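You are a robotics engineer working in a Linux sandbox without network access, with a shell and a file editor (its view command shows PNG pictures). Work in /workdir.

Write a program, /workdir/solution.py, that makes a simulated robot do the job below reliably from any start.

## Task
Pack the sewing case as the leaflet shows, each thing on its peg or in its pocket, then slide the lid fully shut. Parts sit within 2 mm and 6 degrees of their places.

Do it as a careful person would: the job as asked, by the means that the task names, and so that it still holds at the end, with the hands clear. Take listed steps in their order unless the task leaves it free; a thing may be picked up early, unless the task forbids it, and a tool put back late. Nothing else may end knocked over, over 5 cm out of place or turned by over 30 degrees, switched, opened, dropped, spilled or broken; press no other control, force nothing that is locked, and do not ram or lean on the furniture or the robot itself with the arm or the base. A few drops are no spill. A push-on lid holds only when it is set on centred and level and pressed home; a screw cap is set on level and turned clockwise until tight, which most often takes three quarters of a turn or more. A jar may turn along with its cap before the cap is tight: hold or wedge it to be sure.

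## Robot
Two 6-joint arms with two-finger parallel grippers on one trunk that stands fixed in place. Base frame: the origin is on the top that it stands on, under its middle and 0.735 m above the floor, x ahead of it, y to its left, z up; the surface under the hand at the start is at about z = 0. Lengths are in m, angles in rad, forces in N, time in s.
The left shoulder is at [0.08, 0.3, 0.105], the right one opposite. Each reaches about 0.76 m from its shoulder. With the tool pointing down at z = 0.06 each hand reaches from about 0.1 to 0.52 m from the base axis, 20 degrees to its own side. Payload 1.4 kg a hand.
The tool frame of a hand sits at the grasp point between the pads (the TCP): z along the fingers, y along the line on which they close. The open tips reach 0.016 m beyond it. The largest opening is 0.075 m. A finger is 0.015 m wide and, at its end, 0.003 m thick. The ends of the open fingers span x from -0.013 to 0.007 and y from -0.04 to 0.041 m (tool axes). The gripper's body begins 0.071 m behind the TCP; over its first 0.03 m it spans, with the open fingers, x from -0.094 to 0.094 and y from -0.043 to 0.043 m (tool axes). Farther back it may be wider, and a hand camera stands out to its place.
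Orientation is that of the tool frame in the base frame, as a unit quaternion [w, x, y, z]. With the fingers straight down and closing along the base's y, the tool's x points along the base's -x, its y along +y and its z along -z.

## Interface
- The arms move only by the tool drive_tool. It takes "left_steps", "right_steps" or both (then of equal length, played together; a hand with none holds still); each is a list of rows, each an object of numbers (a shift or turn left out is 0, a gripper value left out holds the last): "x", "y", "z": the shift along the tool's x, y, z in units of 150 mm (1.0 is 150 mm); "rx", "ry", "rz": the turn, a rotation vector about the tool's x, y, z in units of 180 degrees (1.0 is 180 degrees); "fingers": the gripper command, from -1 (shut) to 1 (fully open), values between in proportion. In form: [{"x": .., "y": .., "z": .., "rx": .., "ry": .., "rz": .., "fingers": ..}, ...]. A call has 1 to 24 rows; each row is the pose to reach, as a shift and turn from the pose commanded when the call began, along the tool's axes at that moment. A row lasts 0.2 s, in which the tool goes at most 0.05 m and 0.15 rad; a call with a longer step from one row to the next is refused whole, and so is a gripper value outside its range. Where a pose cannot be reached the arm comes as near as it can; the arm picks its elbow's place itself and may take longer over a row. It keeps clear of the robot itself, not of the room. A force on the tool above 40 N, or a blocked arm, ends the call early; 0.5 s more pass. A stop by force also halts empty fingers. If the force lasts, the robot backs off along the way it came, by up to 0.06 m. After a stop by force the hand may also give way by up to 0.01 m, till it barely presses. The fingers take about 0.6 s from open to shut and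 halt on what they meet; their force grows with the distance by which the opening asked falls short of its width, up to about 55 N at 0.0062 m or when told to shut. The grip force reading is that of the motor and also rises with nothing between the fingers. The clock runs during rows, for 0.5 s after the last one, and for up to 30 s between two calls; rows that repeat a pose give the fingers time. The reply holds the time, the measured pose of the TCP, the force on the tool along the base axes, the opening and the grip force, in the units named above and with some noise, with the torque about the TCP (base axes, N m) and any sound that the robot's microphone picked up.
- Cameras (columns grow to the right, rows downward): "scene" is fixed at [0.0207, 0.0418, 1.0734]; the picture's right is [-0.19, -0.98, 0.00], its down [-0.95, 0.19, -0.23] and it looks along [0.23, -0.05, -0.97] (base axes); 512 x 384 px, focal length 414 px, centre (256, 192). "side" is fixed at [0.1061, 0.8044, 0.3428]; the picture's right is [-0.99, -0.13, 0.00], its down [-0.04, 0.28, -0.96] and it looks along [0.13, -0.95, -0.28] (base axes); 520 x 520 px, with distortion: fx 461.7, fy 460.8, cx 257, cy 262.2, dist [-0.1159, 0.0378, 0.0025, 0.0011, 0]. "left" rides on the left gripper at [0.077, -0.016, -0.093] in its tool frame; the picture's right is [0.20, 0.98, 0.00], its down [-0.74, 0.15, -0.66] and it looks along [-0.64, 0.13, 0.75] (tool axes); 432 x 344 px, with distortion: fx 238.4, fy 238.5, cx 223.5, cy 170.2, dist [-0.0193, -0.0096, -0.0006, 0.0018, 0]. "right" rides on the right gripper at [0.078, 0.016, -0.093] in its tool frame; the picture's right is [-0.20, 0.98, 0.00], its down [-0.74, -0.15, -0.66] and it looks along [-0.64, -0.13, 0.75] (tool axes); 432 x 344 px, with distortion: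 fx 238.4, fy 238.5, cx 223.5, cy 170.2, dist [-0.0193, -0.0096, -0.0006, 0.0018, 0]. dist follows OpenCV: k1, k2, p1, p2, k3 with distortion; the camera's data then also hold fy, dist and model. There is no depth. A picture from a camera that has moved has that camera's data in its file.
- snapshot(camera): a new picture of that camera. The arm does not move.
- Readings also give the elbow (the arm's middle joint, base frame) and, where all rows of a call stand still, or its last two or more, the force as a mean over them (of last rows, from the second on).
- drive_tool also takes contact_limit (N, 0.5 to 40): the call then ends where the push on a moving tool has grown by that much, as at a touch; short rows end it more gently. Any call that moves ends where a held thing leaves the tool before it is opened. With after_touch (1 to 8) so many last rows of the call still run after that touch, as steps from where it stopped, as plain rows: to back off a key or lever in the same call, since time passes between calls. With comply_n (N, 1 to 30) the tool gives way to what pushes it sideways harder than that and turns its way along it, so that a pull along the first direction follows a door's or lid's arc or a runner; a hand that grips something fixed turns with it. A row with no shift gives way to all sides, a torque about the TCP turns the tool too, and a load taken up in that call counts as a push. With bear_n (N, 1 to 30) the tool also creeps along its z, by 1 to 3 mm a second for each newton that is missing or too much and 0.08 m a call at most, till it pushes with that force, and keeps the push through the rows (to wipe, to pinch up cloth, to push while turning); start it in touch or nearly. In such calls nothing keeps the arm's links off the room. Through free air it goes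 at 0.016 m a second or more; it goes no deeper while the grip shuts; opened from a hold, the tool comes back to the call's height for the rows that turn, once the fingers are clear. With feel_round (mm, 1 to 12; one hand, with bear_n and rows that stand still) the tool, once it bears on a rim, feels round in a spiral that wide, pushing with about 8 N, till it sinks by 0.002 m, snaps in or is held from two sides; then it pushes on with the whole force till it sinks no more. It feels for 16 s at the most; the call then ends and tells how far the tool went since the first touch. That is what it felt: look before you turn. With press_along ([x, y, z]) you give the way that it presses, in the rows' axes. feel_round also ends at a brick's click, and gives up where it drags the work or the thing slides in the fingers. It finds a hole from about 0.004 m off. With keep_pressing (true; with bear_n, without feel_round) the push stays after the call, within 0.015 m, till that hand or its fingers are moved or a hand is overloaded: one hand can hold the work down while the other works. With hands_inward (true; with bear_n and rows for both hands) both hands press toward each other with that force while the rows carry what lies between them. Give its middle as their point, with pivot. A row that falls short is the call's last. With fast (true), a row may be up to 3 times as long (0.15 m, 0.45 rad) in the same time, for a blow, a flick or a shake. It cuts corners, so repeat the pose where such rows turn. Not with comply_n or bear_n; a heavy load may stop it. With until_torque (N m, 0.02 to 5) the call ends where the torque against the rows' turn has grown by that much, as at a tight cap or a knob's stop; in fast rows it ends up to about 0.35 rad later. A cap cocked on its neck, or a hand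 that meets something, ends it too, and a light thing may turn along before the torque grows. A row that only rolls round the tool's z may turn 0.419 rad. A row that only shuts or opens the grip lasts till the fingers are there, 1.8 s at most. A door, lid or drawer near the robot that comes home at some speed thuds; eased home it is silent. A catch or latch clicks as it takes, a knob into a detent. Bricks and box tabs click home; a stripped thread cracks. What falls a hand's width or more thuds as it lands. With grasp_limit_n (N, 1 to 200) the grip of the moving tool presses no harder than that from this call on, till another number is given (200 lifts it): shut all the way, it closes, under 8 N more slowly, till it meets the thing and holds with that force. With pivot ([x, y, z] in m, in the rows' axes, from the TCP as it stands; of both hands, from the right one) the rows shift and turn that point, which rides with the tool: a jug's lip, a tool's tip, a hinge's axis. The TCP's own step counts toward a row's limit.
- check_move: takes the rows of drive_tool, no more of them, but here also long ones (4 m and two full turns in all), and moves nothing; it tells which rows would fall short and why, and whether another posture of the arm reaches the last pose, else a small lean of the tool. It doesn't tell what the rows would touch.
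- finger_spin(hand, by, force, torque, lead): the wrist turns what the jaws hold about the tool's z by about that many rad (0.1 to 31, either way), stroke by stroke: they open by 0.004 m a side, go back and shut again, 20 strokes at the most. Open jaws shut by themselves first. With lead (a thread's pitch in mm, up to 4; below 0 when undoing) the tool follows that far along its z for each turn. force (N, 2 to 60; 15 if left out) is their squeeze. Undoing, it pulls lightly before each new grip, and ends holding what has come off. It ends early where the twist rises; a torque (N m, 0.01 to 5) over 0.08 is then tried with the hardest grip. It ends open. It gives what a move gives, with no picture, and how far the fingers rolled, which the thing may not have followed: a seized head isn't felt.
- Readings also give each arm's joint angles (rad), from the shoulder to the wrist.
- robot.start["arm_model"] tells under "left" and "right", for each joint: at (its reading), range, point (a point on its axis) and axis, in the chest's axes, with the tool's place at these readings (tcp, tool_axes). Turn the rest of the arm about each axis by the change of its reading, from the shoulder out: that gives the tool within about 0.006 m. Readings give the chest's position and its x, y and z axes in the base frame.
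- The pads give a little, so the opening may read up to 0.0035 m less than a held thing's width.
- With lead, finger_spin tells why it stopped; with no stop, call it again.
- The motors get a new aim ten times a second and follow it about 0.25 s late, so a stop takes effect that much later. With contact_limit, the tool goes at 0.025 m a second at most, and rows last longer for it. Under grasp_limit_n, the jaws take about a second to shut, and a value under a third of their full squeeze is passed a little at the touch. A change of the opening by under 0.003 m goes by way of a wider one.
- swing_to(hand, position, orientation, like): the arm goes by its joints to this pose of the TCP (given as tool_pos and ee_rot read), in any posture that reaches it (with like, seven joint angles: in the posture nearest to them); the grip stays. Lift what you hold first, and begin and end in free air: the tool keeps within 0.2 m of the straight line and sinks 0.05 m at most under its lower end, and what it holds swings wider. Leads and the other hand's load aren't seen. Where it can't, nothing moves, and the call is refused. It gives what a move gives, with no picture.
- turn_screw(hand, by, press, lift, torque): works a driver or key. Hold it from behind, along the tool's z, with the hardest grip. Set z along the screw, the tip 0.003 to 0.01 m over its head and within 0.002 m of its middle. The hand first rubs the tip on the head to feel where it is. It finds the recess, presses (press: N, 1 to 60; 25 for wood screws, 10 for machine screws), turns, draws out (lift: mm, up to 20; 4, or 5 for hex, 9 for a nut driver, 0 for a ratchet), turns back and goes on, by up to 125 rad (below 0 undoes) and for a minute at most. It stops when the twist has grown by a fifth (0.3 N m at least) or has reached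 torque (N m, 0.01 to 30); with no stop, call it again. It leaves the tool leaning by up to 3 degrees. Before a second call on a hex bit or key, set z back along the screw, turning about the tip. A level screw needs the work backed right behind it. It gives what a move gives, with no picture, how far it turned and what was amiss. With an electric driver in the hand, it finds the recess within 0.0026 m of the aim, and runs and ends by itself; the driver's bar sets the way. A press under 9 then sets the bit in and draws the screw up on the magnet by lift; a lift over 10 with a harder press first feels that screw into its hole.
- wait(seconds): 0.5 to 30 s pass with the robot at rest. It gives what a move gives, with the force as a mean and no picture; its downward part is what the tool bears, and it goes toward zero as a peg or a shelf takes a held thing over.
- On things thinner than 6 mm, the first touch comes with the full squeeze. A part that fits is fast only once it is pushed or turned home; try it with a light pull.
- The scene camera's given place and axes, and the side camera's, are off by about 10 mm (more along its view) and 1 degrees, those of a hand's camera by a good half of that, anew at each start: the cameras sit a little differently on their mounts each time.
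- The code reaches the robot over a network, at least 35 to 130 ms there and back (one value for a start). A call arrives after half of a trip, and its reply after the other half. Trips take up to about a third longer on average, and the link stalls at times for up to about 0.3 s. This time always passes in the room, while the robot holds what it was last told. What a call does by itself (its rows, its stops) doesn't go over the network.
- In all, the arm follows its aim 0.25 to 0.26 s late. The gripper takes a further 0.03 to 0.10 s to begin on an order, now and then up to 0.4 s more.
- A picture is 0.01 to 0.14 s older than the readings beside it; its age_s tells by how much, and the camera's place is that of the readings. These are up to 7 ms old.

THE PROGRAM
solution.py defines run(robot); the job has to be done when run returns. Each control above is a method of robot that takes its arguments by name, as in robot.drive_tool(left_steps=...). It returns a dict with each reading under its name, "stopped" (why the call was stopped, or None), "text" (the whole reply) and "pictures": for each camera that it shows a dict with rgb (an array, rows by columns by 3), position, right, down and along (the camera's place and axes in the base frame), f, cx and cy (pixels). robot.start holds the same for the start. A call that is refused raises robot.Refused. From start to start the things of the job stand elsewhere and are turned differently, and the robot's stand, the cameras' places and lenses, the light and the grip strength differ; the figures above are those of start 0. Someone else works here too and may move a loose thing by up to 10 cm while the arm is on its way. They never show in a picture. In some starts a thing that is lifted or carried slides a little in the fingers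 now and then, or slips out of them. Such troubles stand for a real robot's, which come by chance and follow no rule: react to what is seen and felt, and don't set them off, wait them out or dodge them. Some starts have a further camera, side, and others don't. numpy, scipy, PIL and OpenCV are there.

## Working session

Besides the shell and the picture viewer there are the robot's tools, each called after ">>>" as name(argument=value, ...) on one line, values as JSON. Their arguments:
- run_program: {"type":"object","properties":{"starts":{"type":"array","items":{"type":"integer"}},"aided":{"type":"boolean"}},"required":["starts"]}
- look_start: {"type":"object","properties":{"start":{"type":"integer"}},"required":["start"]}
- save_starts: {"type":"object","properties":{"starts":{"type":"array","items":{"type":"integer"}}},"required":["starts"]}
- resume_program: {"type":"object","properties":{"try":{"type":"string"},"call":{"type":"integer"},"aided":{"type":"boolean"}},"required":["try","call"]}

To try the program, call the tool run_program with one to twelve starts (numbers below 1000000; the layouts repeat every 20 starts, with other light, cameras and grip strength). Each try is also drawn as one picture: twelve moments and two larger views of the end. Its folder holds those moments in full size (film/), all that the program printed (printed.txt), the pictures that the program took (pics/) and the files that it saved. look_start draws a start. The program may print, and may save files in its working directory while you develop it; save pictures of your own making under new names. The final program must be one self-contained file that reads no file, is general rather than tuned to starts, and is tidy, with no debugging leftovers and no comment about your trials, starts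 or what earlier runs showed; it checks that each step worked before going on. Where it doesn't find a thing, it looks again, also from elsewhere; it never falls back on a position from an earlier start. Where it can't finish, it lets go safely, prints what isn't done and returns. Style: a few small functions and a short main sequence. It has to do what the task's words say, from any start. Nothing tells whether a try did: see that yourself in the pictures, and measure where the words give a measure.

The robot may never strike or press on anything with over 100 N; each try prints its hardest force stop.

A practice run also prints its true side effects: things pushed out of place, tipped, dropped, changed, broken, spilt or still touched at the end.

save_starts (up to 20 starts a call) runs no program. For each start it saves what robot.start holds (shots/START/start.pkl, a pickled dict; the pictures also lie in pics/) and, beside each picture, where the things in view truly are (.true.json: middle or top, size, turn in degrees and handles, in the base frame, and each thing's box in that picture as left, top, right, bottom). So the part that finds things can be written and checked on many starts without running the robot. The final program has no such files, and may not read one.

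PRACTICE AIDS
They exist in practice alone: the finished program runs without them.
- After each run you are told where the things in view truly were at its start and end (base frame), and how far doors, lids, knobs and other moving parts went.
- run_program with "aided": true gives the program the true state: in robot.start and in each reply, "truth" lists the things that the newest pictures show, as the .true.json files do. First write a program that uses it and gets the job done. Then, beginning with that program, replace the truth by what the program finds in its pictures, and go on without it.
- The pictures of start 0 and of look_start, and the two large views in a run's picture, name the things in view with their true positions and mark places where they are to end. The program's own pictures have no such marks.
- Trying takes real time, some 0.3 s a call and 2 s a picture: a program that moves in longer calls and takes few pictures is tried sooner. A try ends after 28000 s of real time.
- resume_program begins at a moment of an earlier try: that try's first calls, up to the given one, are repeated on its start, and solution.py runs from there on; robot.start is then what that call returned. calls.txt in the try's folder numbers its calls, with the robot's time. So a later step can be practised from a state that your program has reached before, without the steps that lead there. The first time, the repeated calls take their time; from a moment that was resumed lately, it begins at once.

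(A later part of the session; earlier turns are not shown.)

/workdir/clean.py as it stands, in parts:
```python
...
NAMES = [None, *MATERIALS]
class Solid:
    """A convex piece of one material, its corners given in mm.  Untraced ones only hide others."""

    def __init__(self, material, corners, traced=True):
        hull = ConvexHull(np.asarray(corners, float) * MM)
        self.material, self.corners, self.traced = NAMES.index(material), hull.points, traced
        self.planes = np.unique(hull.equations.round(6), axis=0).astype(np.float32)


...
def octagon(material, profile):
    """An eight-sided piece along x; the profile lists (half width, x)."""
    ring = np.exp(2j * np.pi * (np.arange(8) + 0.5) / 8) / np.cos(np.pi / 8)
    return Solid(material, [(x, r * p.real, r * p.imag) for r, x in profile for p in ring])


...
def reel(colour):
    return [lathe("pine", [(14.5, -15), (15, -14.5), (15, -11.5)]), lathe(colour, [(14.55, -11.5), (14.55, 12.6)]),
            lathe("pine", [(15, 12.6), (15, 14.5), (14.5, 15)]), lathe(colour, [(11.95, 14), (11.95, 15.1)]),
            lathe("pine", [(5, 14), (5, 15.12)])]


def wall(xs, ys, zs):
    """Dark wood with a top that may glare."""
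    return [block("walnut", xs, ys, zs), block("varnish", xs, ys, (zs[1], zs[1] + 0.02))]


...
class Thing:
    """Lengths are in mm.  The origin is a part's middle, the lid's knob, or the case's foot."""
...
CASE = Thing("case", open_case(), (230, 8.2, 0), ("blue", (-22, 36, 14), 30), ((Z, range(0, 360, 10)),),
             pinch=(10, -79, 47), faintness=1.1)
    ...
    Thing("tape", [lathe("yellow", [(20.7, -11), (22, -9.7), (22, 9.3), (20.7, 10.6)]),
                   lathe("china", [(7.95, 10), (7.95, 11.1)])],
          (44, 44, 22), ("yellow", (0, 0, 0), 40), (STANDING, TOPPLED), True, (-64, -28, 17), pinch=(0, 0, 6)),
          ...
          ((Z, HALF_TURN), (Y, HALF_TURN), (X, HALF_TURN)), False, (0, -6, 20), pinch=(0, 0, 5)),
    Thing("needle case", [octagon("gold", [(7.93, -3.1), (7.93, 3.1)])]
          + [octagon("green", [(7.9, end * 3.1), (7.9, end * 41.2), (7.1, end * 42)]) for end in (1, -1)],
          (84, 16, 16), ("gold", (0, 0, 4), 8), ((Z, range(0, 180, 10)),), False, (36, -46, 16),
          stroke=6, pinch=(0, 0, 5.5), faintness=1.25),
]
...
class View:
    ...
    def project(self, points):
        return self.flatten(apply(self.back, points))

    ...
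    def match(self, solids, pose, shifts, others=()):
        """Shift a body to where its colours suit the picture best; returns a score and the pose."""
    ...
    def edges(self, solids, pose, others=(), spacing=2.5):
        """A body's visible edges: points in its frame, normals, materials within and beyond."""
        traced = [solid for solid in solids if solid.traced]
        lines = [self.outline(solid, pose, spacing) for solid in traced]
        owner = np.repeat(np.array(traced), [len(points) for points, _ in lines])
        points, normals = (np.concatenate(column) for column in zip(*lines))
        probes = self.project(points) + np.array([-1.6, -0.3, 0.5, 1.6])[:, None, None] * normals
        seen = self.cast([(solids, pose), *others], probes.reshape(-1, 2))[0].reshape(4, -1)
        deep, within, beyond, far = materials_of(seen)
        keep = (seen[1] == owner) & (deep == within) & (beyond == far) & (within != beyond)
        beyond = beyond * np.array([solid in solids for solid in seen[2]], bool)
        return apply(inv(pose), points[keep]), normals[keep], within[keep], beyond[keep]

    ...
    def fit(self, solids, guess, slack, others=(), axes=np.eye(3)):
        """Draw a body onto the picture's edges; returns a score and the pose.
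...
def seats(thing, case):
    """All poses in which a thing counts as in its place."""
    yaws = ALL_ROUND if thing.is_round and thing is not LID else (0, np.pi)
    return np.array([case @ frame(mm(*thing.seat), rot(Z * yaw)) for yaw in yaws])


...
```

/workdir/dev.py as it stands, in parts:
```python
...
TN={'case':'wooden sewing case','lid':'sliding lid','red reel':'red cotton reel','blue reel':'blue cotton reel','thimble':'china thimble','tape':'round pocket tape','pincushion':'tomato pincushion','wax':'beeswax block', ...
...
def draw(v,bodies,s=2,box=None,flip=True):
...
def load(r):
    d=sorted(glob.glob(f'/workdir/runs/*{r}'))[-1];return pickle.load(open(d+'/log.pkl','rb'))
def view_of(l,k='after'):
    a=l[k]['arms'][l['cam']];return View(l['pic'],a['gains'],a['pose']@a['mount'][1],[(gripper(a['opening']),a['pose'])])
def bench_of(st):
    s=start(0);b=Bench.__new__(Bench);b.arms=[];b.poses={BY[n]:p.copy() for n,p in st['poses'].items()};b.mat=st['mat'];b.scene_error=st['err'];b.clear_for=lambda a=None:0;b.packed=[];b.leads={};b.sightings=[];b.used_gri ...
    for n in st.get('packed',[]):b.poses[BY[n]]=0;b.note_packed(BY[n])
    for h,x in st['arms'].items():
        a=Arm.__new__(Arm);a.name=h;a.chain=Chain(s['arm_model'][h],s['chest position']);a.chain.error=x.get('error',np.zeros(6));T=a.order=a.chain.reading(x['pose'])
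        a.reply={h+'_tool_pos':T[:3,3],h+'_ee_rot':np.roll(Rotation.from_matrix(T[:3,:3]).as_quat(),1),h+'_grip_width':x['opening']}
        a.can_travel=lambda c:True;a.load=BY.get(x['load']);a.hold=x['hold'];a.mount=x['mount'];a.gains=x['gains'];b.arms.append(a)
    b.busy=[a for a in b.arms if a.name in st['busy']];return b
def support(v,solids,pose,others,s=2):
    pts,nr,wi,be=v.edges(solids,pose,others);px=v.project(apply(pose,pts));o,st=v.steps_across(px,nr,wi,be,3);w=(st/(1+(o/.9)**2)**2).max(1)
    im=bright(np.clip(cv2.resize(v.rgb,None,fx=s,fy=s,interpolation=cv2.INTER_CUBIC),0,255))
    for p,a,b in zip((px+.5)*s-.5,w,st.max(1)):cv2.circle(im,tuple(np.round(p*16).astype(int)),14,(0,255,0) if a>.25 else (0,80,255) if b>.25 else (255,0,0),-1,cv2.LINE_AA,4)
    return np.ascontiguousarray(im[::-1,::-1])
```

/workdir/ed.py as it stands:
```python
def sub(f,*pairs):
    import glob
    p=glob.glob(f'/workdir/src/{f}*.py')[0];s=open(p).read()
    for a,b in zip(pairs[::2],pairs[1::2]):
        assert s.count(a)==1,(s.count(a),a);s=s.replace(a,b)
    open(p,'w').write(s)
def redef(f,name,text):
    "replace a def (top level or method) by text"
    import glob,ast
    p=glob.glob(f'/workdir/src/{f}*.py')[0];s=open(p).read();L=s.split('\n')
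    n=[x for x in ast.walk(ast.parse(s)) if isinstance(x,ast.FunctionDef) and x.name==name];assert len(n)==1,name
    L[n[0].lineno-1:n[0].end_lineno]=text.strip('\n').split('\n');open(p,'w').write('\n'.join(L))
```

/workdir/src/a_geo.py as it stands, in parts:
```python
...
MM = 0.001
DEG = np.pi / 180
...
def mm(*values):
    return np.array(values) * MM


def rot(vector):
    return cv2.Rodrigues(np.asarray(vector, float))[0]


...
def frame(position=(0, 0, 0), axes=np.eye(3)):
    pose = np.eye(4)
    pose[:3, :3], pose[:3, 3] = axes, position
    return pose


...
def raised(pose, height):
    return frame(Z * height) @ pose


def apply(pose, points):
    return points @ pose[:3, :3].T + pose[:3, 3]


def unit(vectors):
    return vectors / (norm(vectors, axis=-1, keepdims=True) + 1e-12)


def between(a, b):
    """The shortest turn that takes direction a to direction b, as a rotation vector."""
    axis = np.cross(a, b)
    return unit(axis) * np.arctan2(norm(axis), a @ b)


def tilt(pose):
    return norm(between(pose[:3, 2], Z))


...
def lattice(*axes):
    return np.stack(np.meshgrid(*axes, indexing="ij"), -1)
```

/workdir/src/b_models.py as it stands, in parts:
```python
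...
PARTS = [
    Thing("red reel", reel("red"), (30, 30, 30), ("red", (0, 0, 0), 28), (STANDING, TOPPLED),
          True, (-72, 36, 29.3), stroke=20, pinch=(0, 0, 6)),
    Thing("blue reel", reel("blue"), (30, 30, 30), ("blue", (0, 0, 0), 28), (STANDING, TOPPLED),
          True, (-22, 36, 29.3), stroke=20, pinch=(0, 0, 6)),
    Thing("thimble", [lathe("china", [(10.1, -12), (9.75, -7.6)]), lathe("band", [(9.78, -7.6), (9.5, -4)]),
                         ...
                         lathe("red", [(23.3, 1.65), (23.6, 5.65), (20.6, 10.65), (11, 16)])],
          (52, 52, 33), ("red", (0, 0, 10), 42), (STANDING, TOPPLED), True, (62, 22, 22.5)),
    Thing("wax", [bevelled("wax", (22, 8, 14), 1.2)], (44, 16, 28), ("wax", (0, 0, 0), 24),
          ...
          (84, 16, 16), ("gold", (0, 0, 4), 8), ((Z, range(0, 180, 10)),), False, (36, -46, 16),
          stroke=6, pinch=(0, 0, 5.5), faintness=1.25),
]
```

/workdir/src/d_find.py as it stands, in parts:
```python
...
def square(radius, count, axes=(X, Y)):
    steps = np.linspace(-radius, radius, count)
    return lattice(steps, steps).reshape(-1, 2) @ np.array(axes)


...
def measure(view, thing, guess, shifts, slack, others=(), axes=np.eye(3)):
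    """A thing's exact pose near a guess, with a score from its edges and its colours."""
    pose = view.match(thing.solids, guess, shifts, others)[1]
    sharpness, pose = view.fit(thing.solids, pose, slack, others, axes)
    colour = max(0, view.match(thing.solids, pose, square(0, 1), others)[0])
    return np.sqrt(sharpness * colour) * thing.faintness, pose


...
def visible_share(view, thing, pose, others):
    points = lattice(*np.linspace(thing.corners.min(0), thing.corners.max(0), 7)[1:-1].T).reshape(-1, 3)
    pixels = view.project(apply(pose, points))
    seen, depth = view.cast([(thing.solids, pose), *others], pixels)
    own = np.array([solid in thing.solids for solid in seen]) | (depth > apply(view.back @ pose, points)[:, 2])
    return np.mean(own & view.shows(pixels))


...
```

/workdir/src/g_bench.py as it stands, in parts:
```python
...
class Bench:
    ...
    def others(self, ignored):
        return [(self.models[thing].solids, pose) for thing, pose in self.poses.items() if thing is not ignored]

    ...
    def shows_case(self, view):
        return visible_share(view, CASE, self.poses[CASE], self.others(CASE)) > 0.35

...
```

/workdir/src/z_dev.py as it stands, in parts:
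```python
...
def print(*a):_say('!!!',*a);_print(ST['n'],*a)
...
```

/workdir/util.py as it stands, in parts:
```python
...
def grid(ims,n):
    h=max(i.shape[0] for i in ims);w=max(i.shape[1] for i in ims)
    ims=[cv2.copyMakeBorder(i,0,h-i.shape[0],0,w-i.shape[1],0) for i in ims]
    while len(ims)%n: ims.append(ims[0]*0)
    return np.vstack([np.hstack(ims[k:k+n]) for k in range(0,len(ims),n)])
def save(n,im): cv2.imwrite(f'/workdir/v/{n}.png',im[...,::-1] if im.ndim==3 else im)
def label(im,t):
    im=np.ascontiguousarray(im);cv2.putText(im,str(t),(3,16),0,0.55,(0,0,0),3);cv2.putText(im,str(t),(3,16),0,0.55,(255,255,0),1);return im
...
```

View /workdir/v/a.png

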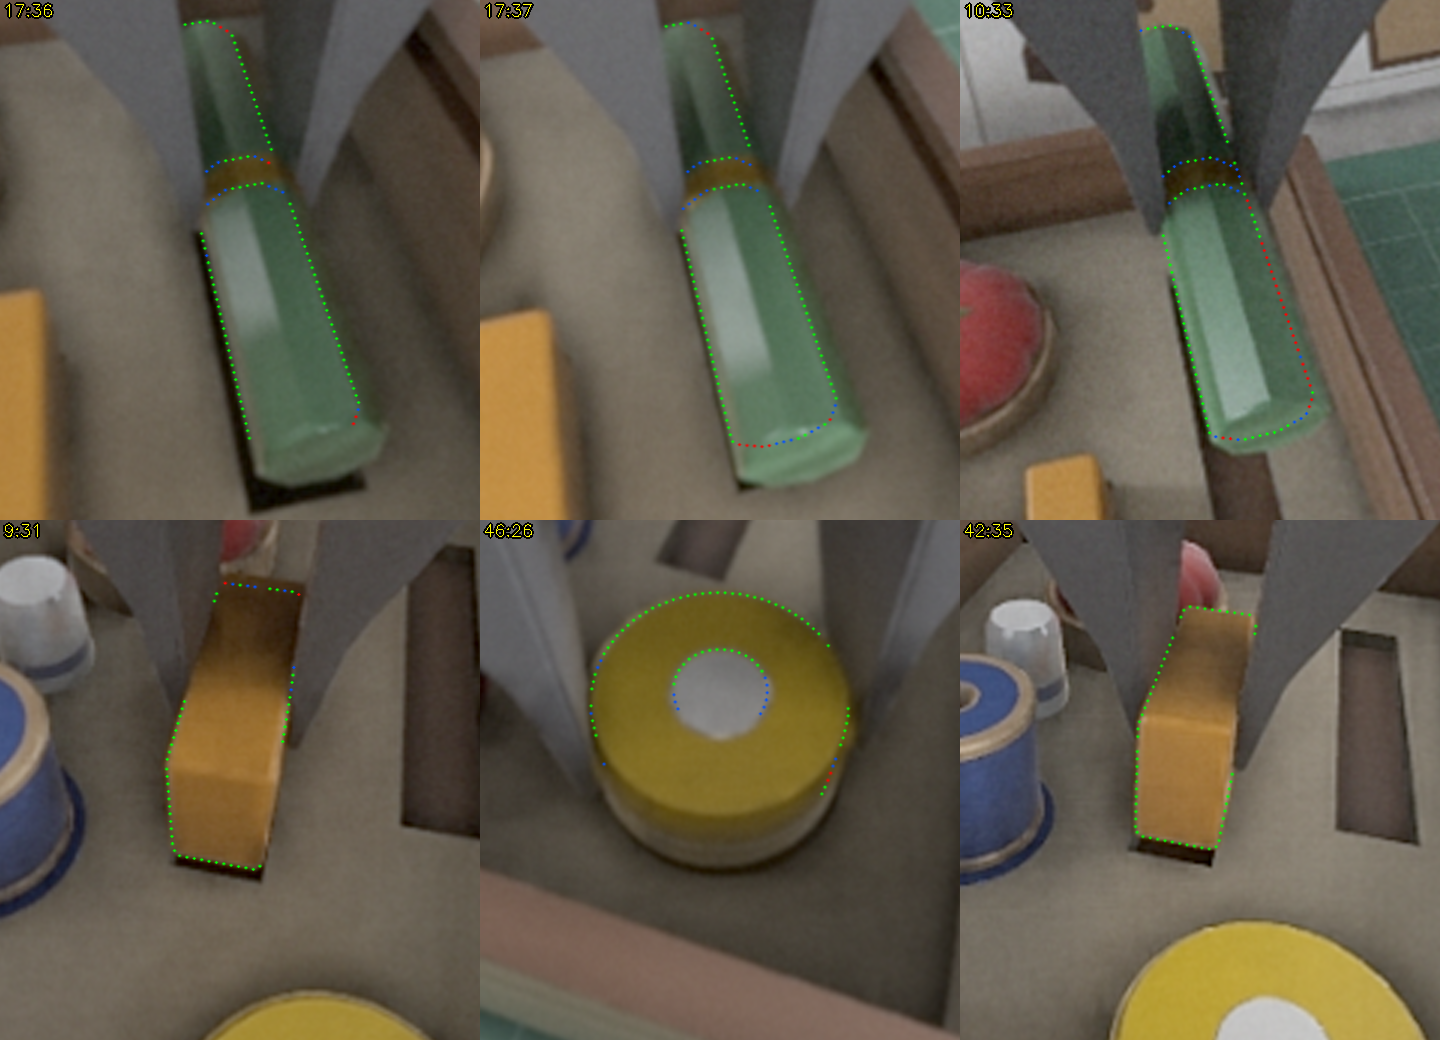

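```bash
cd /workdir && export OMP_NUM_THREADS=1; grep -A6 "pic 2[56] " runs/023_start46/trace.txt | cut -c1-100; T=needle python3 pb.py $(cat R1); cat > t.py <<'E'
from ed import *
sub('b_','''    """A convex piece of one material, its corners given in mm.  Untraced ones only hide others."""

    def __init__(self, material, corners, traced=True):''','''    """A convex piece of one material, its corners given in mm.

    Untraced ones only hide others; creased ones have edges even against their own material."""

    def __init__(self, material, corners, traced=True, creased=False):''','''        self.material, self.corners, self.traced = NAMES.index(material), hull.points, traced''',
'''        self.material, self.corners, self.traced, self.creased = NAMES.index(material), hull.points, traced, creased''',
'''def wall(''','''def needle_case():
    slab = lattice((-41.2, 41.2), (-3.27, 3.27), (-7.91, 7.91)).reshape(-1, 3)
    solids = [octagon("gold", [(7.93, -3.1), (7.93, 3.1)])]
    for side in (1, -1):
        solids += [octagon("green", [(7.9, side * 3.1), (7.9, side * 41.2), (7.1, side * 42)]),
                   Solid("green", slab @ rot(X * side * 45 * DEG), creased=True)]
    return solids


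def wall(''','''    Thing("needle case", [octagon("gold", [(7.93, -3.1), (7.93, 3.1)])]
          + [octagon("green", [(7.9, end * 3.1), (7.9, end * 41.2), (7.1, end * 42)]) for end in (1, -1)],
          (84, 16, 16), ("gold", (0, 0, 4), 8), ((Z, range(0, 180, 10)),), False, (36, -46, 16),
          stroke=6,''','''    Thing("needle case", needle_case(), (84, 16, 16), ("gold", (0, 0, 4), 8), ((Z, range(0, 180, 10)),),
          False, (36, -46, 16), stroke=6,''')
sub('c_','''        keep = (seen[1] == owner) & (deep == within) & (beyond == far) & (within != beyond)
''','''        keep = (within != beyond) | np.array([solid.creased for solid in owner], bool)
        keep &= (seen[1] == owner) & (deep == within) & (beyond == far)
''')
E
python3 t.py; T=needle python3 hb.py $(cat R1);T=needle python3 pb.py $(cat R1)
```

```text
125 pic 25 right
125   held 0.68 [-2.2 -0.3 13.8] axis [ 6.8 -0.7]
125   track case True 0.67 [369.6  54.7   5.3] h-93 t0.7
131 pic 26 right
131   held 0.64 [-2.3 -0.1 13.7] axis [ 6.8 -0.1]
131   track case True 0.56 [369.6  55.3   6.6] h-93 t0.5
132     at [-0.2 -0.5  6. ] F [6.1, 7.4, 1.2]
133     at [-0.2 -0.4  5.4] F [2.7, 3.1, 0.0]
134     at [-0.3 -0.3  6.1] F [2.8, 1.8, -0.2]
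135     at [-0.1 -0.4  7.2] F [2.9, 3.1, -0.4]
needle case 47 med 0.72 low 0.29@9:25 0.52@10:5 0.55@41:5 | false 0.39@9:5 0.39@9:7 0.51@43:5 | miss | held 0.53@9:35 0.56@46:39 | tilt 9:0.64@39:6 7:0.67@44:9 7:0.67@50:37 14:0.76@43:4 10:0.76@19:6
needle case 31 score 0.69 min 0.50 ray -0.9 sd 3.8  perp 0.8 z 0.5 17:37=12.2 17:36=9.7 10:33=7.5 10:34=5.6 50:40=5.5 50:39=4.2
needle case 46 med 0.70 low 0.51@10:5 0.54@41:5 0.60@9:21 | false 0.33@9:5 0.37@9:7 0.47@43:5 | miss | held 0.50@9:35 0.56@46:39 | tilt 9:0.62@39:6 11:0.66@9:4 10:0.67@44:9 7:0.67@43:4 8:0.69@50:37
```

```bash
cd /workdir && export OMP_NUM_THREADS=1; cat > t.py <<'E'
from ed import *
sub('b_','[(11.95, 14), (11.95, 15.1)]','[(11.95, 15), (11.95, 15.1)]','[(5, 14), (5, 15.12)]','[(5, 15.1), (5, 15.12)]','[(7.95, 10), (7.95, 11.1)]','[(7.95, 10.6), (7.95, 11.1)]')
from dev import *
ims=[]
for a in '022_start17:36 021_start10:33 023_start50:39 023_start50:38 021_start9:35 023_start46:39'.split():
    r,i=a.split(':');l=load(r)['log'][int(i)];x=l['after']['arms'][l['cam']];t=BY[x['load']];v=view_of(l);b=bench_of(l['after'])
    c=l['truth'][TN['case']];d=l['truth'][TN[t.name]]
    tr=rot(Z*c['yaw']*DEG).T@(np.array(d['centre'])-c['centre'])+mm(0,0,29)
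    p=x['pose']@x['hold'];p[:3,3]=apply(b.poses[CASE],tr)
    ray=unit((p-v.pose)[:3,3]);ax=rot(between(Z,ray));row=[]
    for k in (-4,-2,0,2,4,6,9,12):
        s,q=v.fit(t.solids,frame(ray*k*MM)@p,(2,2,.02,2,2,2),b.others(t),ax);row.append('%d:%.2f/%.2f'%(k,s,v.match(t.solids,q,square(0,1),b.others(t))[0]))
        if k==0:P=q
    print(a,*row)
    im=support(v,t.solids,P,b.others(t),3);u=(v.size-1-v.project(p[:3,3])+.5)*3+[0,60]
    ims.append(label(cv2.getRectSubPix(im,(480,560),tuple(map(float,u))),a[9:]))
save('a',grid(ims,3))
E
python3 t.py
```

```text
022_start17:36 -4:0.43/0.49 -2:0.45/0.56 0:0.40/0.54 2:0.33/0.49 4:0.39/0.57 6:0.45/0.65 9:0.55/0.66 12:0.59/0.65
021_start10:33 -4:0.46/0.50 -2:0.39/0.55 0:0.41/0.59 2:0.44/0.58 4:0.42/0.58 6:0.43/0.56 9:0.41/0.56 12:0.39/0.57
023_start50:39 -4:0.36/0.53 -2:0.38/0.54 0:0.46/0.55 2:0.46/0.56 4:0.50/0.59 6:0.49/0.58 9:0.44/0.61 12:0.45/0.63
023_start50:38 -4:0.43/0.58 -2:0.53/0.60 0:0.40/0.63 2:0.34/0.61 4:0.38/0.58 6:0.39/0.56 9:0.27/0.61 12:0.28/0.59
021_start9:35 -4:0.38/0.42 -2:0.38/0.42 0:0.34/0.44 2:0.30/0.40 4:0.28/0.41 6:0.29/0.36 9:0.26/0.42 12:0.23/0.43
023_start46:39 -4:0.46/0.44 -2:0.46/0.44 0:0.44/0.45 2:0.42/0.47 4:0.35/0.49 6:0.40/0.50 9:0.42/0.48 12:0.25/0.44
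```

View /workdir/v/a.png

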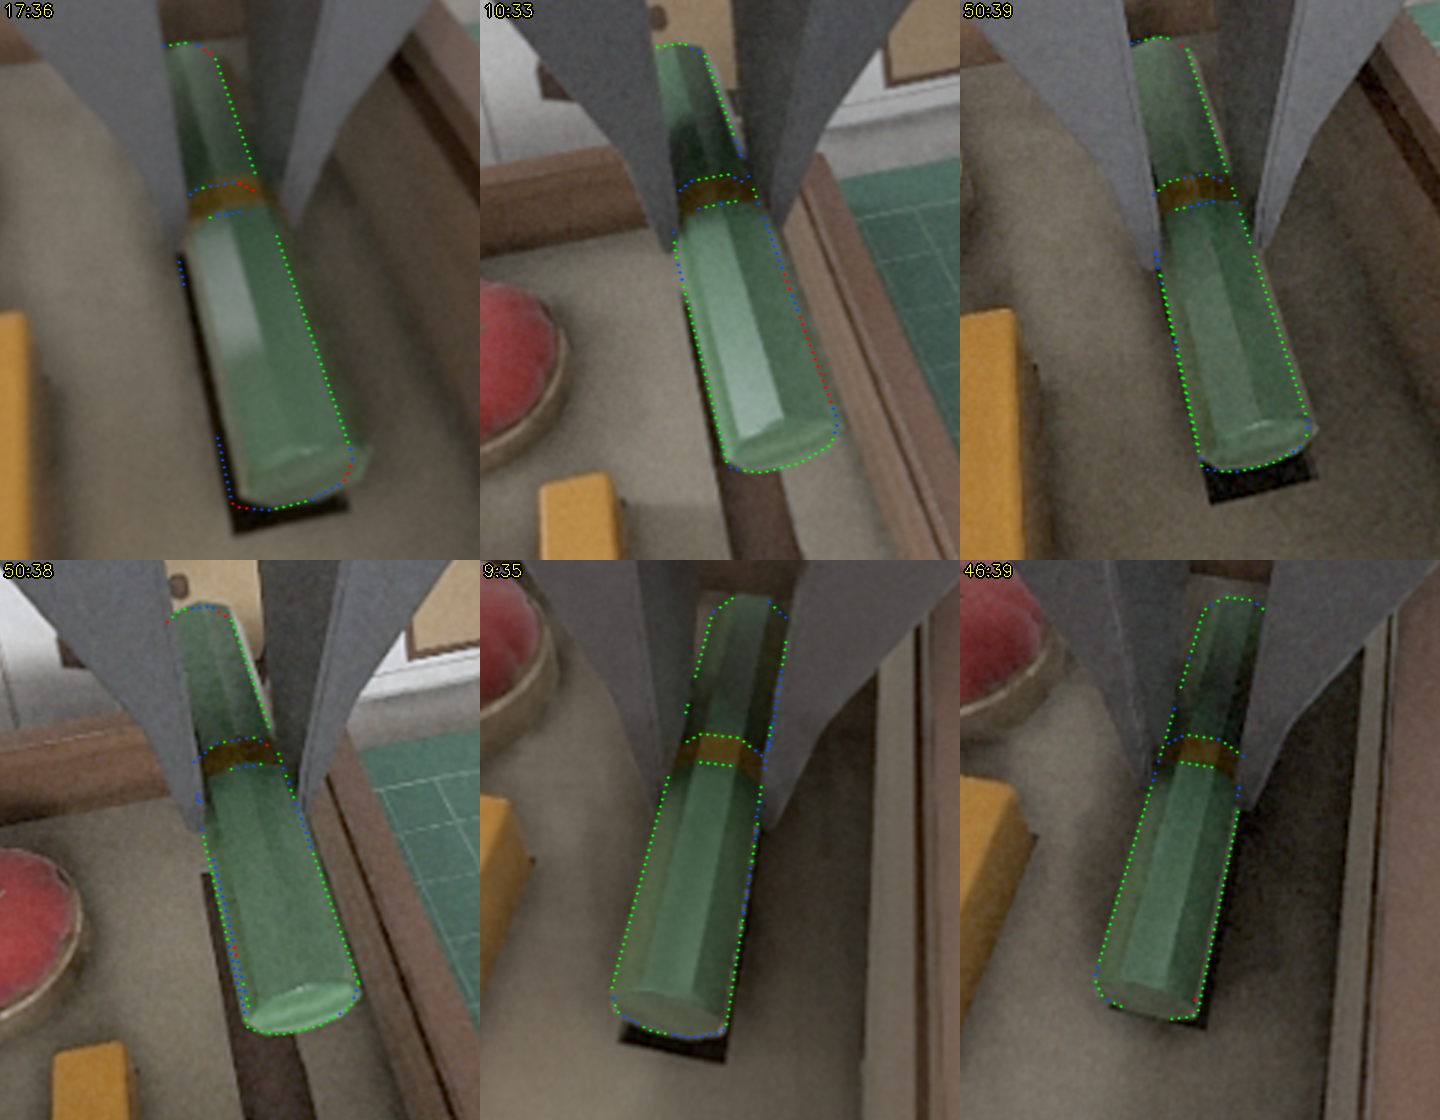

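```bash
cd /workdir && export OMP_NUM_THREADS=1; cat > t2.py <<'E'
from ed import *
sub('b_','''    slab = lattice((-41.2, 41.2), (-3.27, 3.27), (-7.91, 7.91)).reshape(-1, 3)''','''    facet = lattice((-41.2, 41.2), (-3.27, 3.27), (7.9, 7.92)).reshape(-1, 3)''','slab @','facet @')
E
python3 t2.py; sed -i '1,2d' t.py; python3 t.py; python3 hb.py $(cat R1);T=needle python3 pb.py $(cat R1)
```

```text
022_start17:36 -4:0.25/0.49 -2:0.22/0.60 0:0.22/0.61 2:0.22/0.65 4:0.22/0.66 6:0.22/0.65 9:0.29/0.66 12:0.28/0.65
021_start10:33 -4:0.29/0.50 -2:0.24/0.55 0:0.24/0.58 2:0.27/0.59 4:0.24/0.58 6:0.25/0.56 9:0.25/0.56 12:0.24/0.57
023_start50:39 -4:0.24/0.54 -2:0.25/0.56 0:0.30/0.55 2:0.28/0.56 4:0.30/0.59 6:0.26/0.58 9:0.26/0.60 12:0.25/0.63
023_start50:38 -4:0.28/0.59 -2:0.31/0.62 0:0.27/0.62 2:0.24/0.59 4:0.24/0.58 6:0.21/0.55 9:0.21/0.58 12:0.20/0.60
021_start9:35 -4:0.31/0.42 -2:0.32/0.42 0:0.29/0.42 2:0.26/0.41 4:0.24/0.36 6:0.22/0.37 9:0.18/0.42 12:0.14/0.45
023_start46:39 -4:0.38/0.43 -2:0.39/0.44 0:0.36/0.45 2:0.37/0.47 4:0.28/0.49 6:0.27/0.48 9:0.25/0.51 12:0.20/0.50
red reel    26 score 0.69 min 0.63 ray 0.8 sd 0.4  perp 0.4 z -0.6 41:10=1.7 41:11=1.7 10:9=0.3 9:8=1.4 14:11=0.3 46:13=0.3
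blue reel   26 score 0.66 min 0.57 ray 0.2 sd 0.5  perp 0.5 z -0.3 19:14=-1.1 50:14=1.0 39:14=-0.6 5:14=0.9 42:16=-0.5 43:20=0.8
thimble     27 score 0.77 min 0.59 ray 1.3 sd 0.7  perp 0.4 z -0.8 42:21=-0.5 5:18=2.6 41:19=-0.0 5:17=2.5 43:23=2.4 42:20=0.4
tape        27 score 0.67 min 0.58 ray 0.1 sd 0.9  perp 0.6 z -0.0 46:26=4.0 42:25=-1.4 10:22=-0.8 44:25=-0.8 41:22=1.0 19:23=-0.7
pincushion  31 score 0.66 min 0.54 ray -0.9 sd 0.6  perp 1.2 z 1.3 50:31=0.3 43:34=-1.9 10:26=0.0 17:27=0.0 43:37=-1.8 44:29=-1.8
wax         30 score 0.80 min 0.71 ray 0.3 sd 1.2  perp 0.6 z -0.3 9:31=4.8 17:31=2.5 42:35=2.5 42:34=2.1 43:41=2.0 19:32=-1.0
needle case 31 score 0.56 min 0.42 ray -0.9 sd 3.2  perp 0.8 z 0.5 17:36=9.8 17:37=8.8 10:34=5.5 50:39=4.1 50:40=4.0 17:42=-3.8
needle case 47 med 0.65 low 0.34@46:5 0.52@10:5 0.55@41:5 | false 0.29@9:7 0.32@39:1 0.40@43:5 | miss | held 0.46@9:35 0.48@10:33 | tilt 7:0.66@43:4
```

View /workdir/v/a.png

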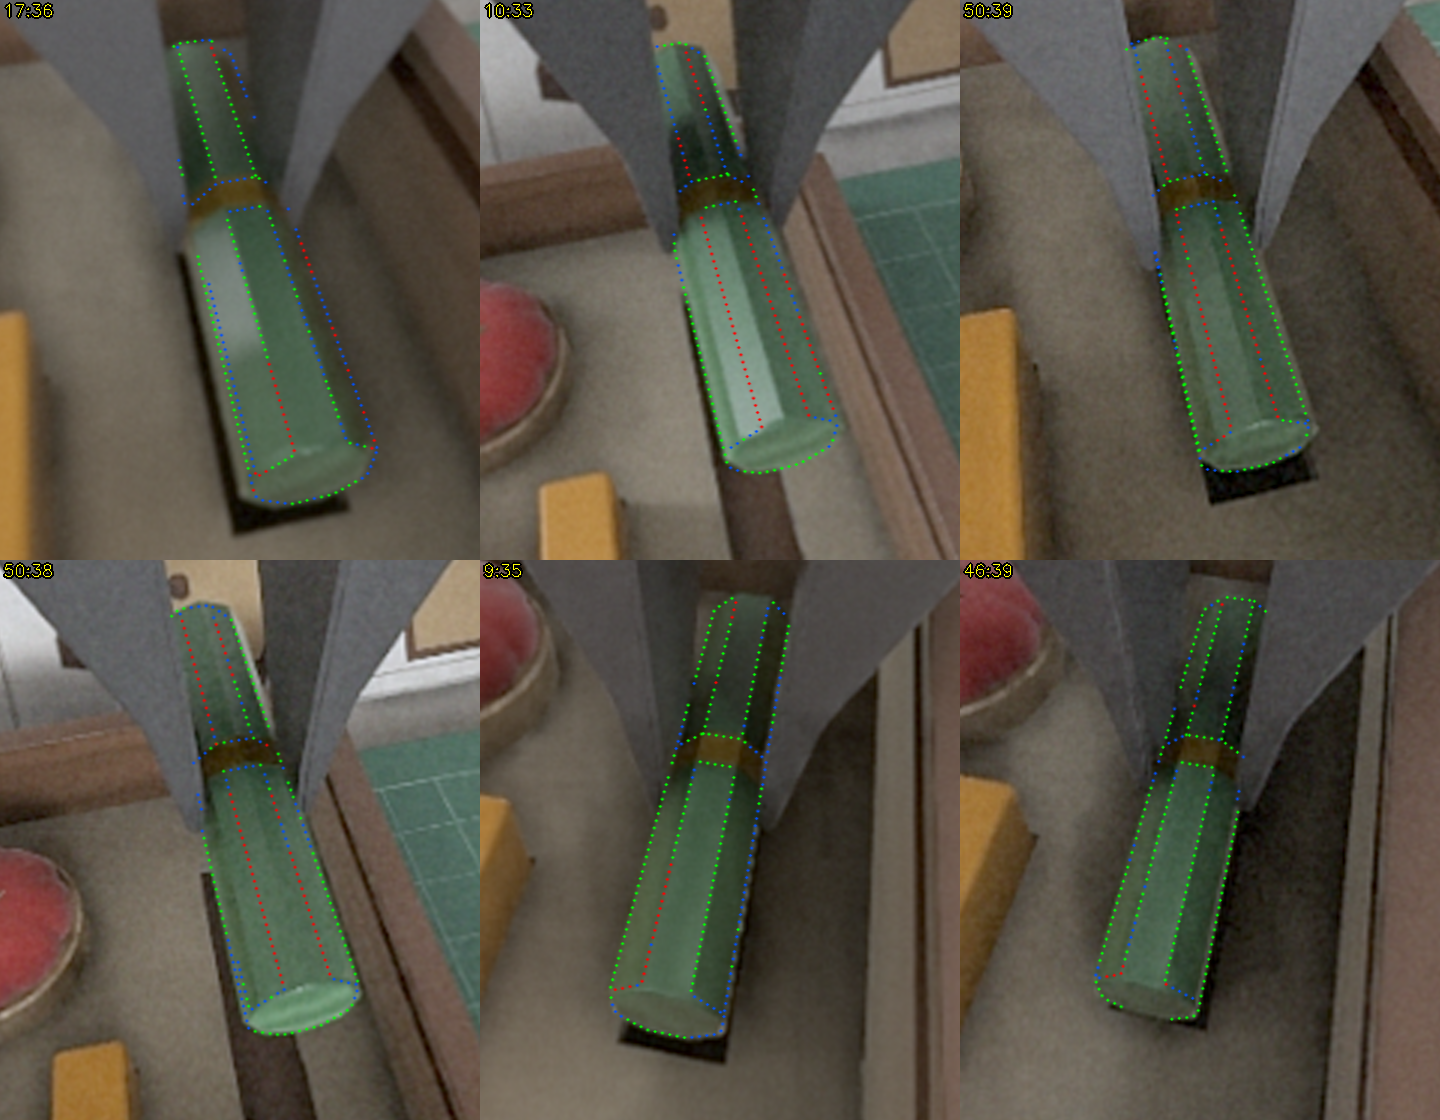

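```bash
cd /workdir && export OMP_NUM_THREADS=1; cat runs/02[23]*/trace.txt | awk '/=====/{n=$3} /    at \[/{s=$0} /lower_in/{sub(/.*at \[/,"",s);sub(/\].*/,"",s);split(s,a," ");r[n]=r[n] " " a[3] ($3=="False"?"F":"")} END{for(k in r)print k,r[k]}'
sed -i 's/faintness=1.25/faintness=1.35/' src/b_models.py
cat > seatb.py <<'E'
from dev import *
from multiprocessing import Pool
SL=[(.7,.7,3,5,5,2),(2,2,.1,3,3,2),(2,2,.1,.5,.5,.5)]
def job(r):
  out=[];seen=[]
  for i,l in enumerate(load(r)['log']):
    if l['cam']=='scene':continue
    a=l['after']['arms'][l['cam']]
    if a['load'] or 'is_shut' in l['why'] or 'push_lid' in l['why'] or not l['after']['packed']:continue
    v=view_of(l)
    for n in l['after']['packed']:
        st=dict(l['after']);st['packed']=[x for x in st['packed'] if x!=n];b=bench_of(st);t=BY[n];seat=seats(t,b.poses[CASE])[0];ray=(seat-v.pose)[:3,3]
        if norm(ray)>.24 or not b.shows_case(v) or visible_share(v,t,raised(seat,.006),b.others(t))<.9:continue
        row=[]
        for k,s in enumerate(SL):
            sc,p=measure(v,t,seat,square(0,1),s,b.others(t),rot(between(Z,unit(ray))) if k else np.eye(3));e=(p-seat)[:3,3]*1000;up=unit(Z-unit(ray)*unit(ray)[2])
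            row.append([sc*100,norm(np.cross(e,unit(ray))),e@up,tilt(inv(seat)@p)/DEG])
        out.append((n,r.split('start')[1],i,row))
  return out
np.set_printoptions(precision=1,suppress=True,linewidth=200)
with Pool(2) as p:R=sum(p.map(job,sys.argv[1:],1),[])
for t in PARTS:
    A=np.array([r[3] for r in R if r[0]==t.name and r[:2]!=('needle case','50')]);print(t.name,len(A))
    for k in range(len(SL)):print('   ',k,'min %.0f'%A[:,k,0].min(),'off',np.percentile(A[:,k,1],[50,90,100]),'up %.1f'%np.median(A[:,k,2]),'tilt',np.percentile(A[:,k,3],[50,90,100]))
for r in R:
    if r[:2]==('needle case','50'):print(r[2],*np.array(r[3]))
E
python3 seatb.py $(cat R1)
```

```text
tape  -0.2 -0. -0.5 2.F -1.2 0.4 -0.4 -0.4 0.8 -0.8 -0.4
thimble  -0.3 -1.4 -0.4 -2.1 -1.5 -0.2 -1.4 -0.9 -1.9 -0.6
red  -1.7 -1.1 -1. -1. -1.8 -1.5 -2.3 -2. -1.8 -1.5 -1.6 -1.5
needle  0.9 -5.4 1.4 -0. 0.1 0.4 -0.4 0.2 -0.3 2.9F -1.6 -0.6
wax  7.1F -1. 6.3F -0.6 -0.6 6.5F -0.3 6.F 6.F -1.1 -1.3 7.1F -0.9 -0.2 -0.9
pincushion  0.3 0.2 0.9 7.6F 0.5 -0. 0.6 7.2F 1.9F 9.3F 2.1F 1.1 1.1 1.2 -0.9
blue  -1.6 -1.7 -1.9 -1.3 -1.8 -0.9 -1.7 -0.9 -1.7 -1.2 -1.2 -2.
red reel 48
    0 min 49 off [0.2 0.4 1.5] up -0.0 tilt [0.5 1.1 2.5]
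    1 min 48 off [0.2 0.4 1.6] up -0.0 tilt [0.5 1.2 2.2]
    2 min 48 off [0.2 0.4 1.7] up -0.0 tilt [0.1 0.2 0.4]
blue reel 72
    0 min 47 off [0.2 0.3 0.4] up -0.0 tilt [0.4 0.8 1.7]
    1 min 47 off [0.2 0.3 0.4] up 0.0 tilt [0.4 0.7 1.7]
    2 min 47 off [0.2 0.3 0.5] up 0.0 tilt [0.1 0.2 0.4]
thimble 63
    0 min 47 off [0.6 1.  1.1] up 0.3 tilt [0.8 1.9 2.7]
    1 min 47 off [0.6 1.1 1.2] up 0.3 tilt [0.5 1.  1.4]
    2 min 46 off [0.6 1.1 1.2] up 0.3 tilt [0.  0.1 0.1]
tape 17
    0 min 66 off [0.3 0.5 0.7] up -0.0 tilt [1.6 1.9 2.7]
    1 min 64 off [0.3 0.6 0.8] up -0.1 tilt [1.6 2.1 2.5]
    2 min 61 off [0.3 0.6 0.8] up -0.0 tilt [0.2 0.2 0.4]
pincushion 30
    0 min 56 off [1.  1.3 1.9] up 0.9 tilt [3.6 5.3 7.9]
    1 min 50 off [1.1 1.4 2. ] up 1.0 tilt [3.5 5.  6.3]
    2 min 50 off [1.2 1.8 2. ] up 1.2 tilt [0.1 0.2 0.3]
wax 42
    0 min 72 off [0.2 0.4 0.5] up 0.1 tilt [1.1 1.9 2.2]
    1 min 65 off [0.3 0.5 1.1] up 0.1 tilt [0.7 1.6 5.1]
    2 min 67 off [0.2 0.5 0.6] up 0.1 tilt [0.  0.1 0.6]
needle case 22
    0 min 39 off [0.5 0.9 1.8] up 0.3 tilt [1.3 8.5 9.5]
    1 min 48 off [0.5 1.8 4.2] up 0.4 tilt [0.9 3.3 5.6]
    2 min 33 off [0.5 1.5 4.3] up 0.4 tilt [0.1 0.2 0.4]
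41 [64.   0.2 -0.1  4.6] [62.4  0.2 -0.1  2.4] [60.5  0.3  0.   0.1]
42 [58.   1.7  1.2  5.9] [53.8  1.8  1.2  3.5] [45.8  2.1  1.6  0.3]
```

```bash
cd /workdir && export OMP_NUM_THREADS=1; sed -i 's/(62, 22, 22.5)/(62, 22, 23.5)/' src/b_models.py; grep -n "23.5\|faintness=1.35" src/b_models.py
python3 - <<'E'
s=open('seatb.py').read()
s=s.replace("SL=[(.7,.7,3,5,5,2),(2,2,.1,3,3,2),(2,2,.1,.5,.5,.5)]","SL=[(2,2,.1,.5,.5,.5),(1,1,.1,.5,.5,.5)]").replace(" if k else np.eye(3)","")
s=s.replace("out.append((n,r.split('start')[1],i,row))","out.append((n,r.split('start')[1],i,row,row[0][1]>1.3 and label(draw(v,[(t.solids,seat)]+b.others(t),3,400),r[9:]+':%d %.1f'%(i,row[0][1]))))")
s+="save('a',grid([r[4] for r in R if np.ndim(r[4])][:12],4))\n"
open('seatb.py','w').write(s)
E
python3 seatb.py $(cat R1)
```

```text
160:          (52, 52, 33), ("red", (0, 0, 10), 42), (STANDING, TOPPLED), True, (62, 22, 23.5)),
164:          False, (36, -46, 16), stroke=6, pinch=(0, 0, 5.5), faintness=1.35),
red reel 48
    0 min 48 off [0.2 0.4 1.7] up -0.0 tilt [0.1 0.2 0.4]
    1 min 48 off [0.2 0.4 1.6] up -0.0 tilt [0.1 0.2 0.4]
blue reel 72
    0 min 47 off [0.2 0.3 0.5] up 0.0 tilt [0.1 0.2 0.4]
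    1 min 47 off [0.2 0.3 0.5] up 0.0 tilt [0.1 0.2 0.4]
thimble 63
    0 min 46 off [0.6 1.1 1.2] up 0.3 tilt [0.  0.1 0.1]
    1 min 46 off [0.6 1.  1.1] up 0.2 tilt [0.  0.1 0.1]
tape 17
    0 min 61 off [0.3 0.6 0.8] up -0.0 tilt [0.2 0.2 0.4]
    1 min 60 off [0.3 0.5 0.7] up -0.0 tilt [0.2 0.3 0.4]
pincushion 30
    0 min 53 off [0.6 1.2 1.4] up 0.5 tilt [0.2 0.2 0.3]
    1 min 52 off [0.6 1.1 1.4] up 0.5 tilt [0.1 0.3 0.3]
wax 42
    0 min 67 off [0.2 0.5 0.6] up 0.1 tilt [0.  0.1 0.6]
    1 min 67 off [0.2 0.5 0.6] up 0.1 tilt [0.  0.1 0.6]
needle case 22
    0 min 33 off [0.5 1.5 4.3] up 0.4 tilt [0.1 0.2 0.4]
    1 min 34 off [0.5 0.9 1.4] up 0.4 tilt [0.1 0.1 0.4]
41 [60.5  0.3  0.   0.1] [60.5  0.2  0.   0.1]
42 [45.8  2.1  1.6  0.3] [44.2  2.   1.5  0.3]
```

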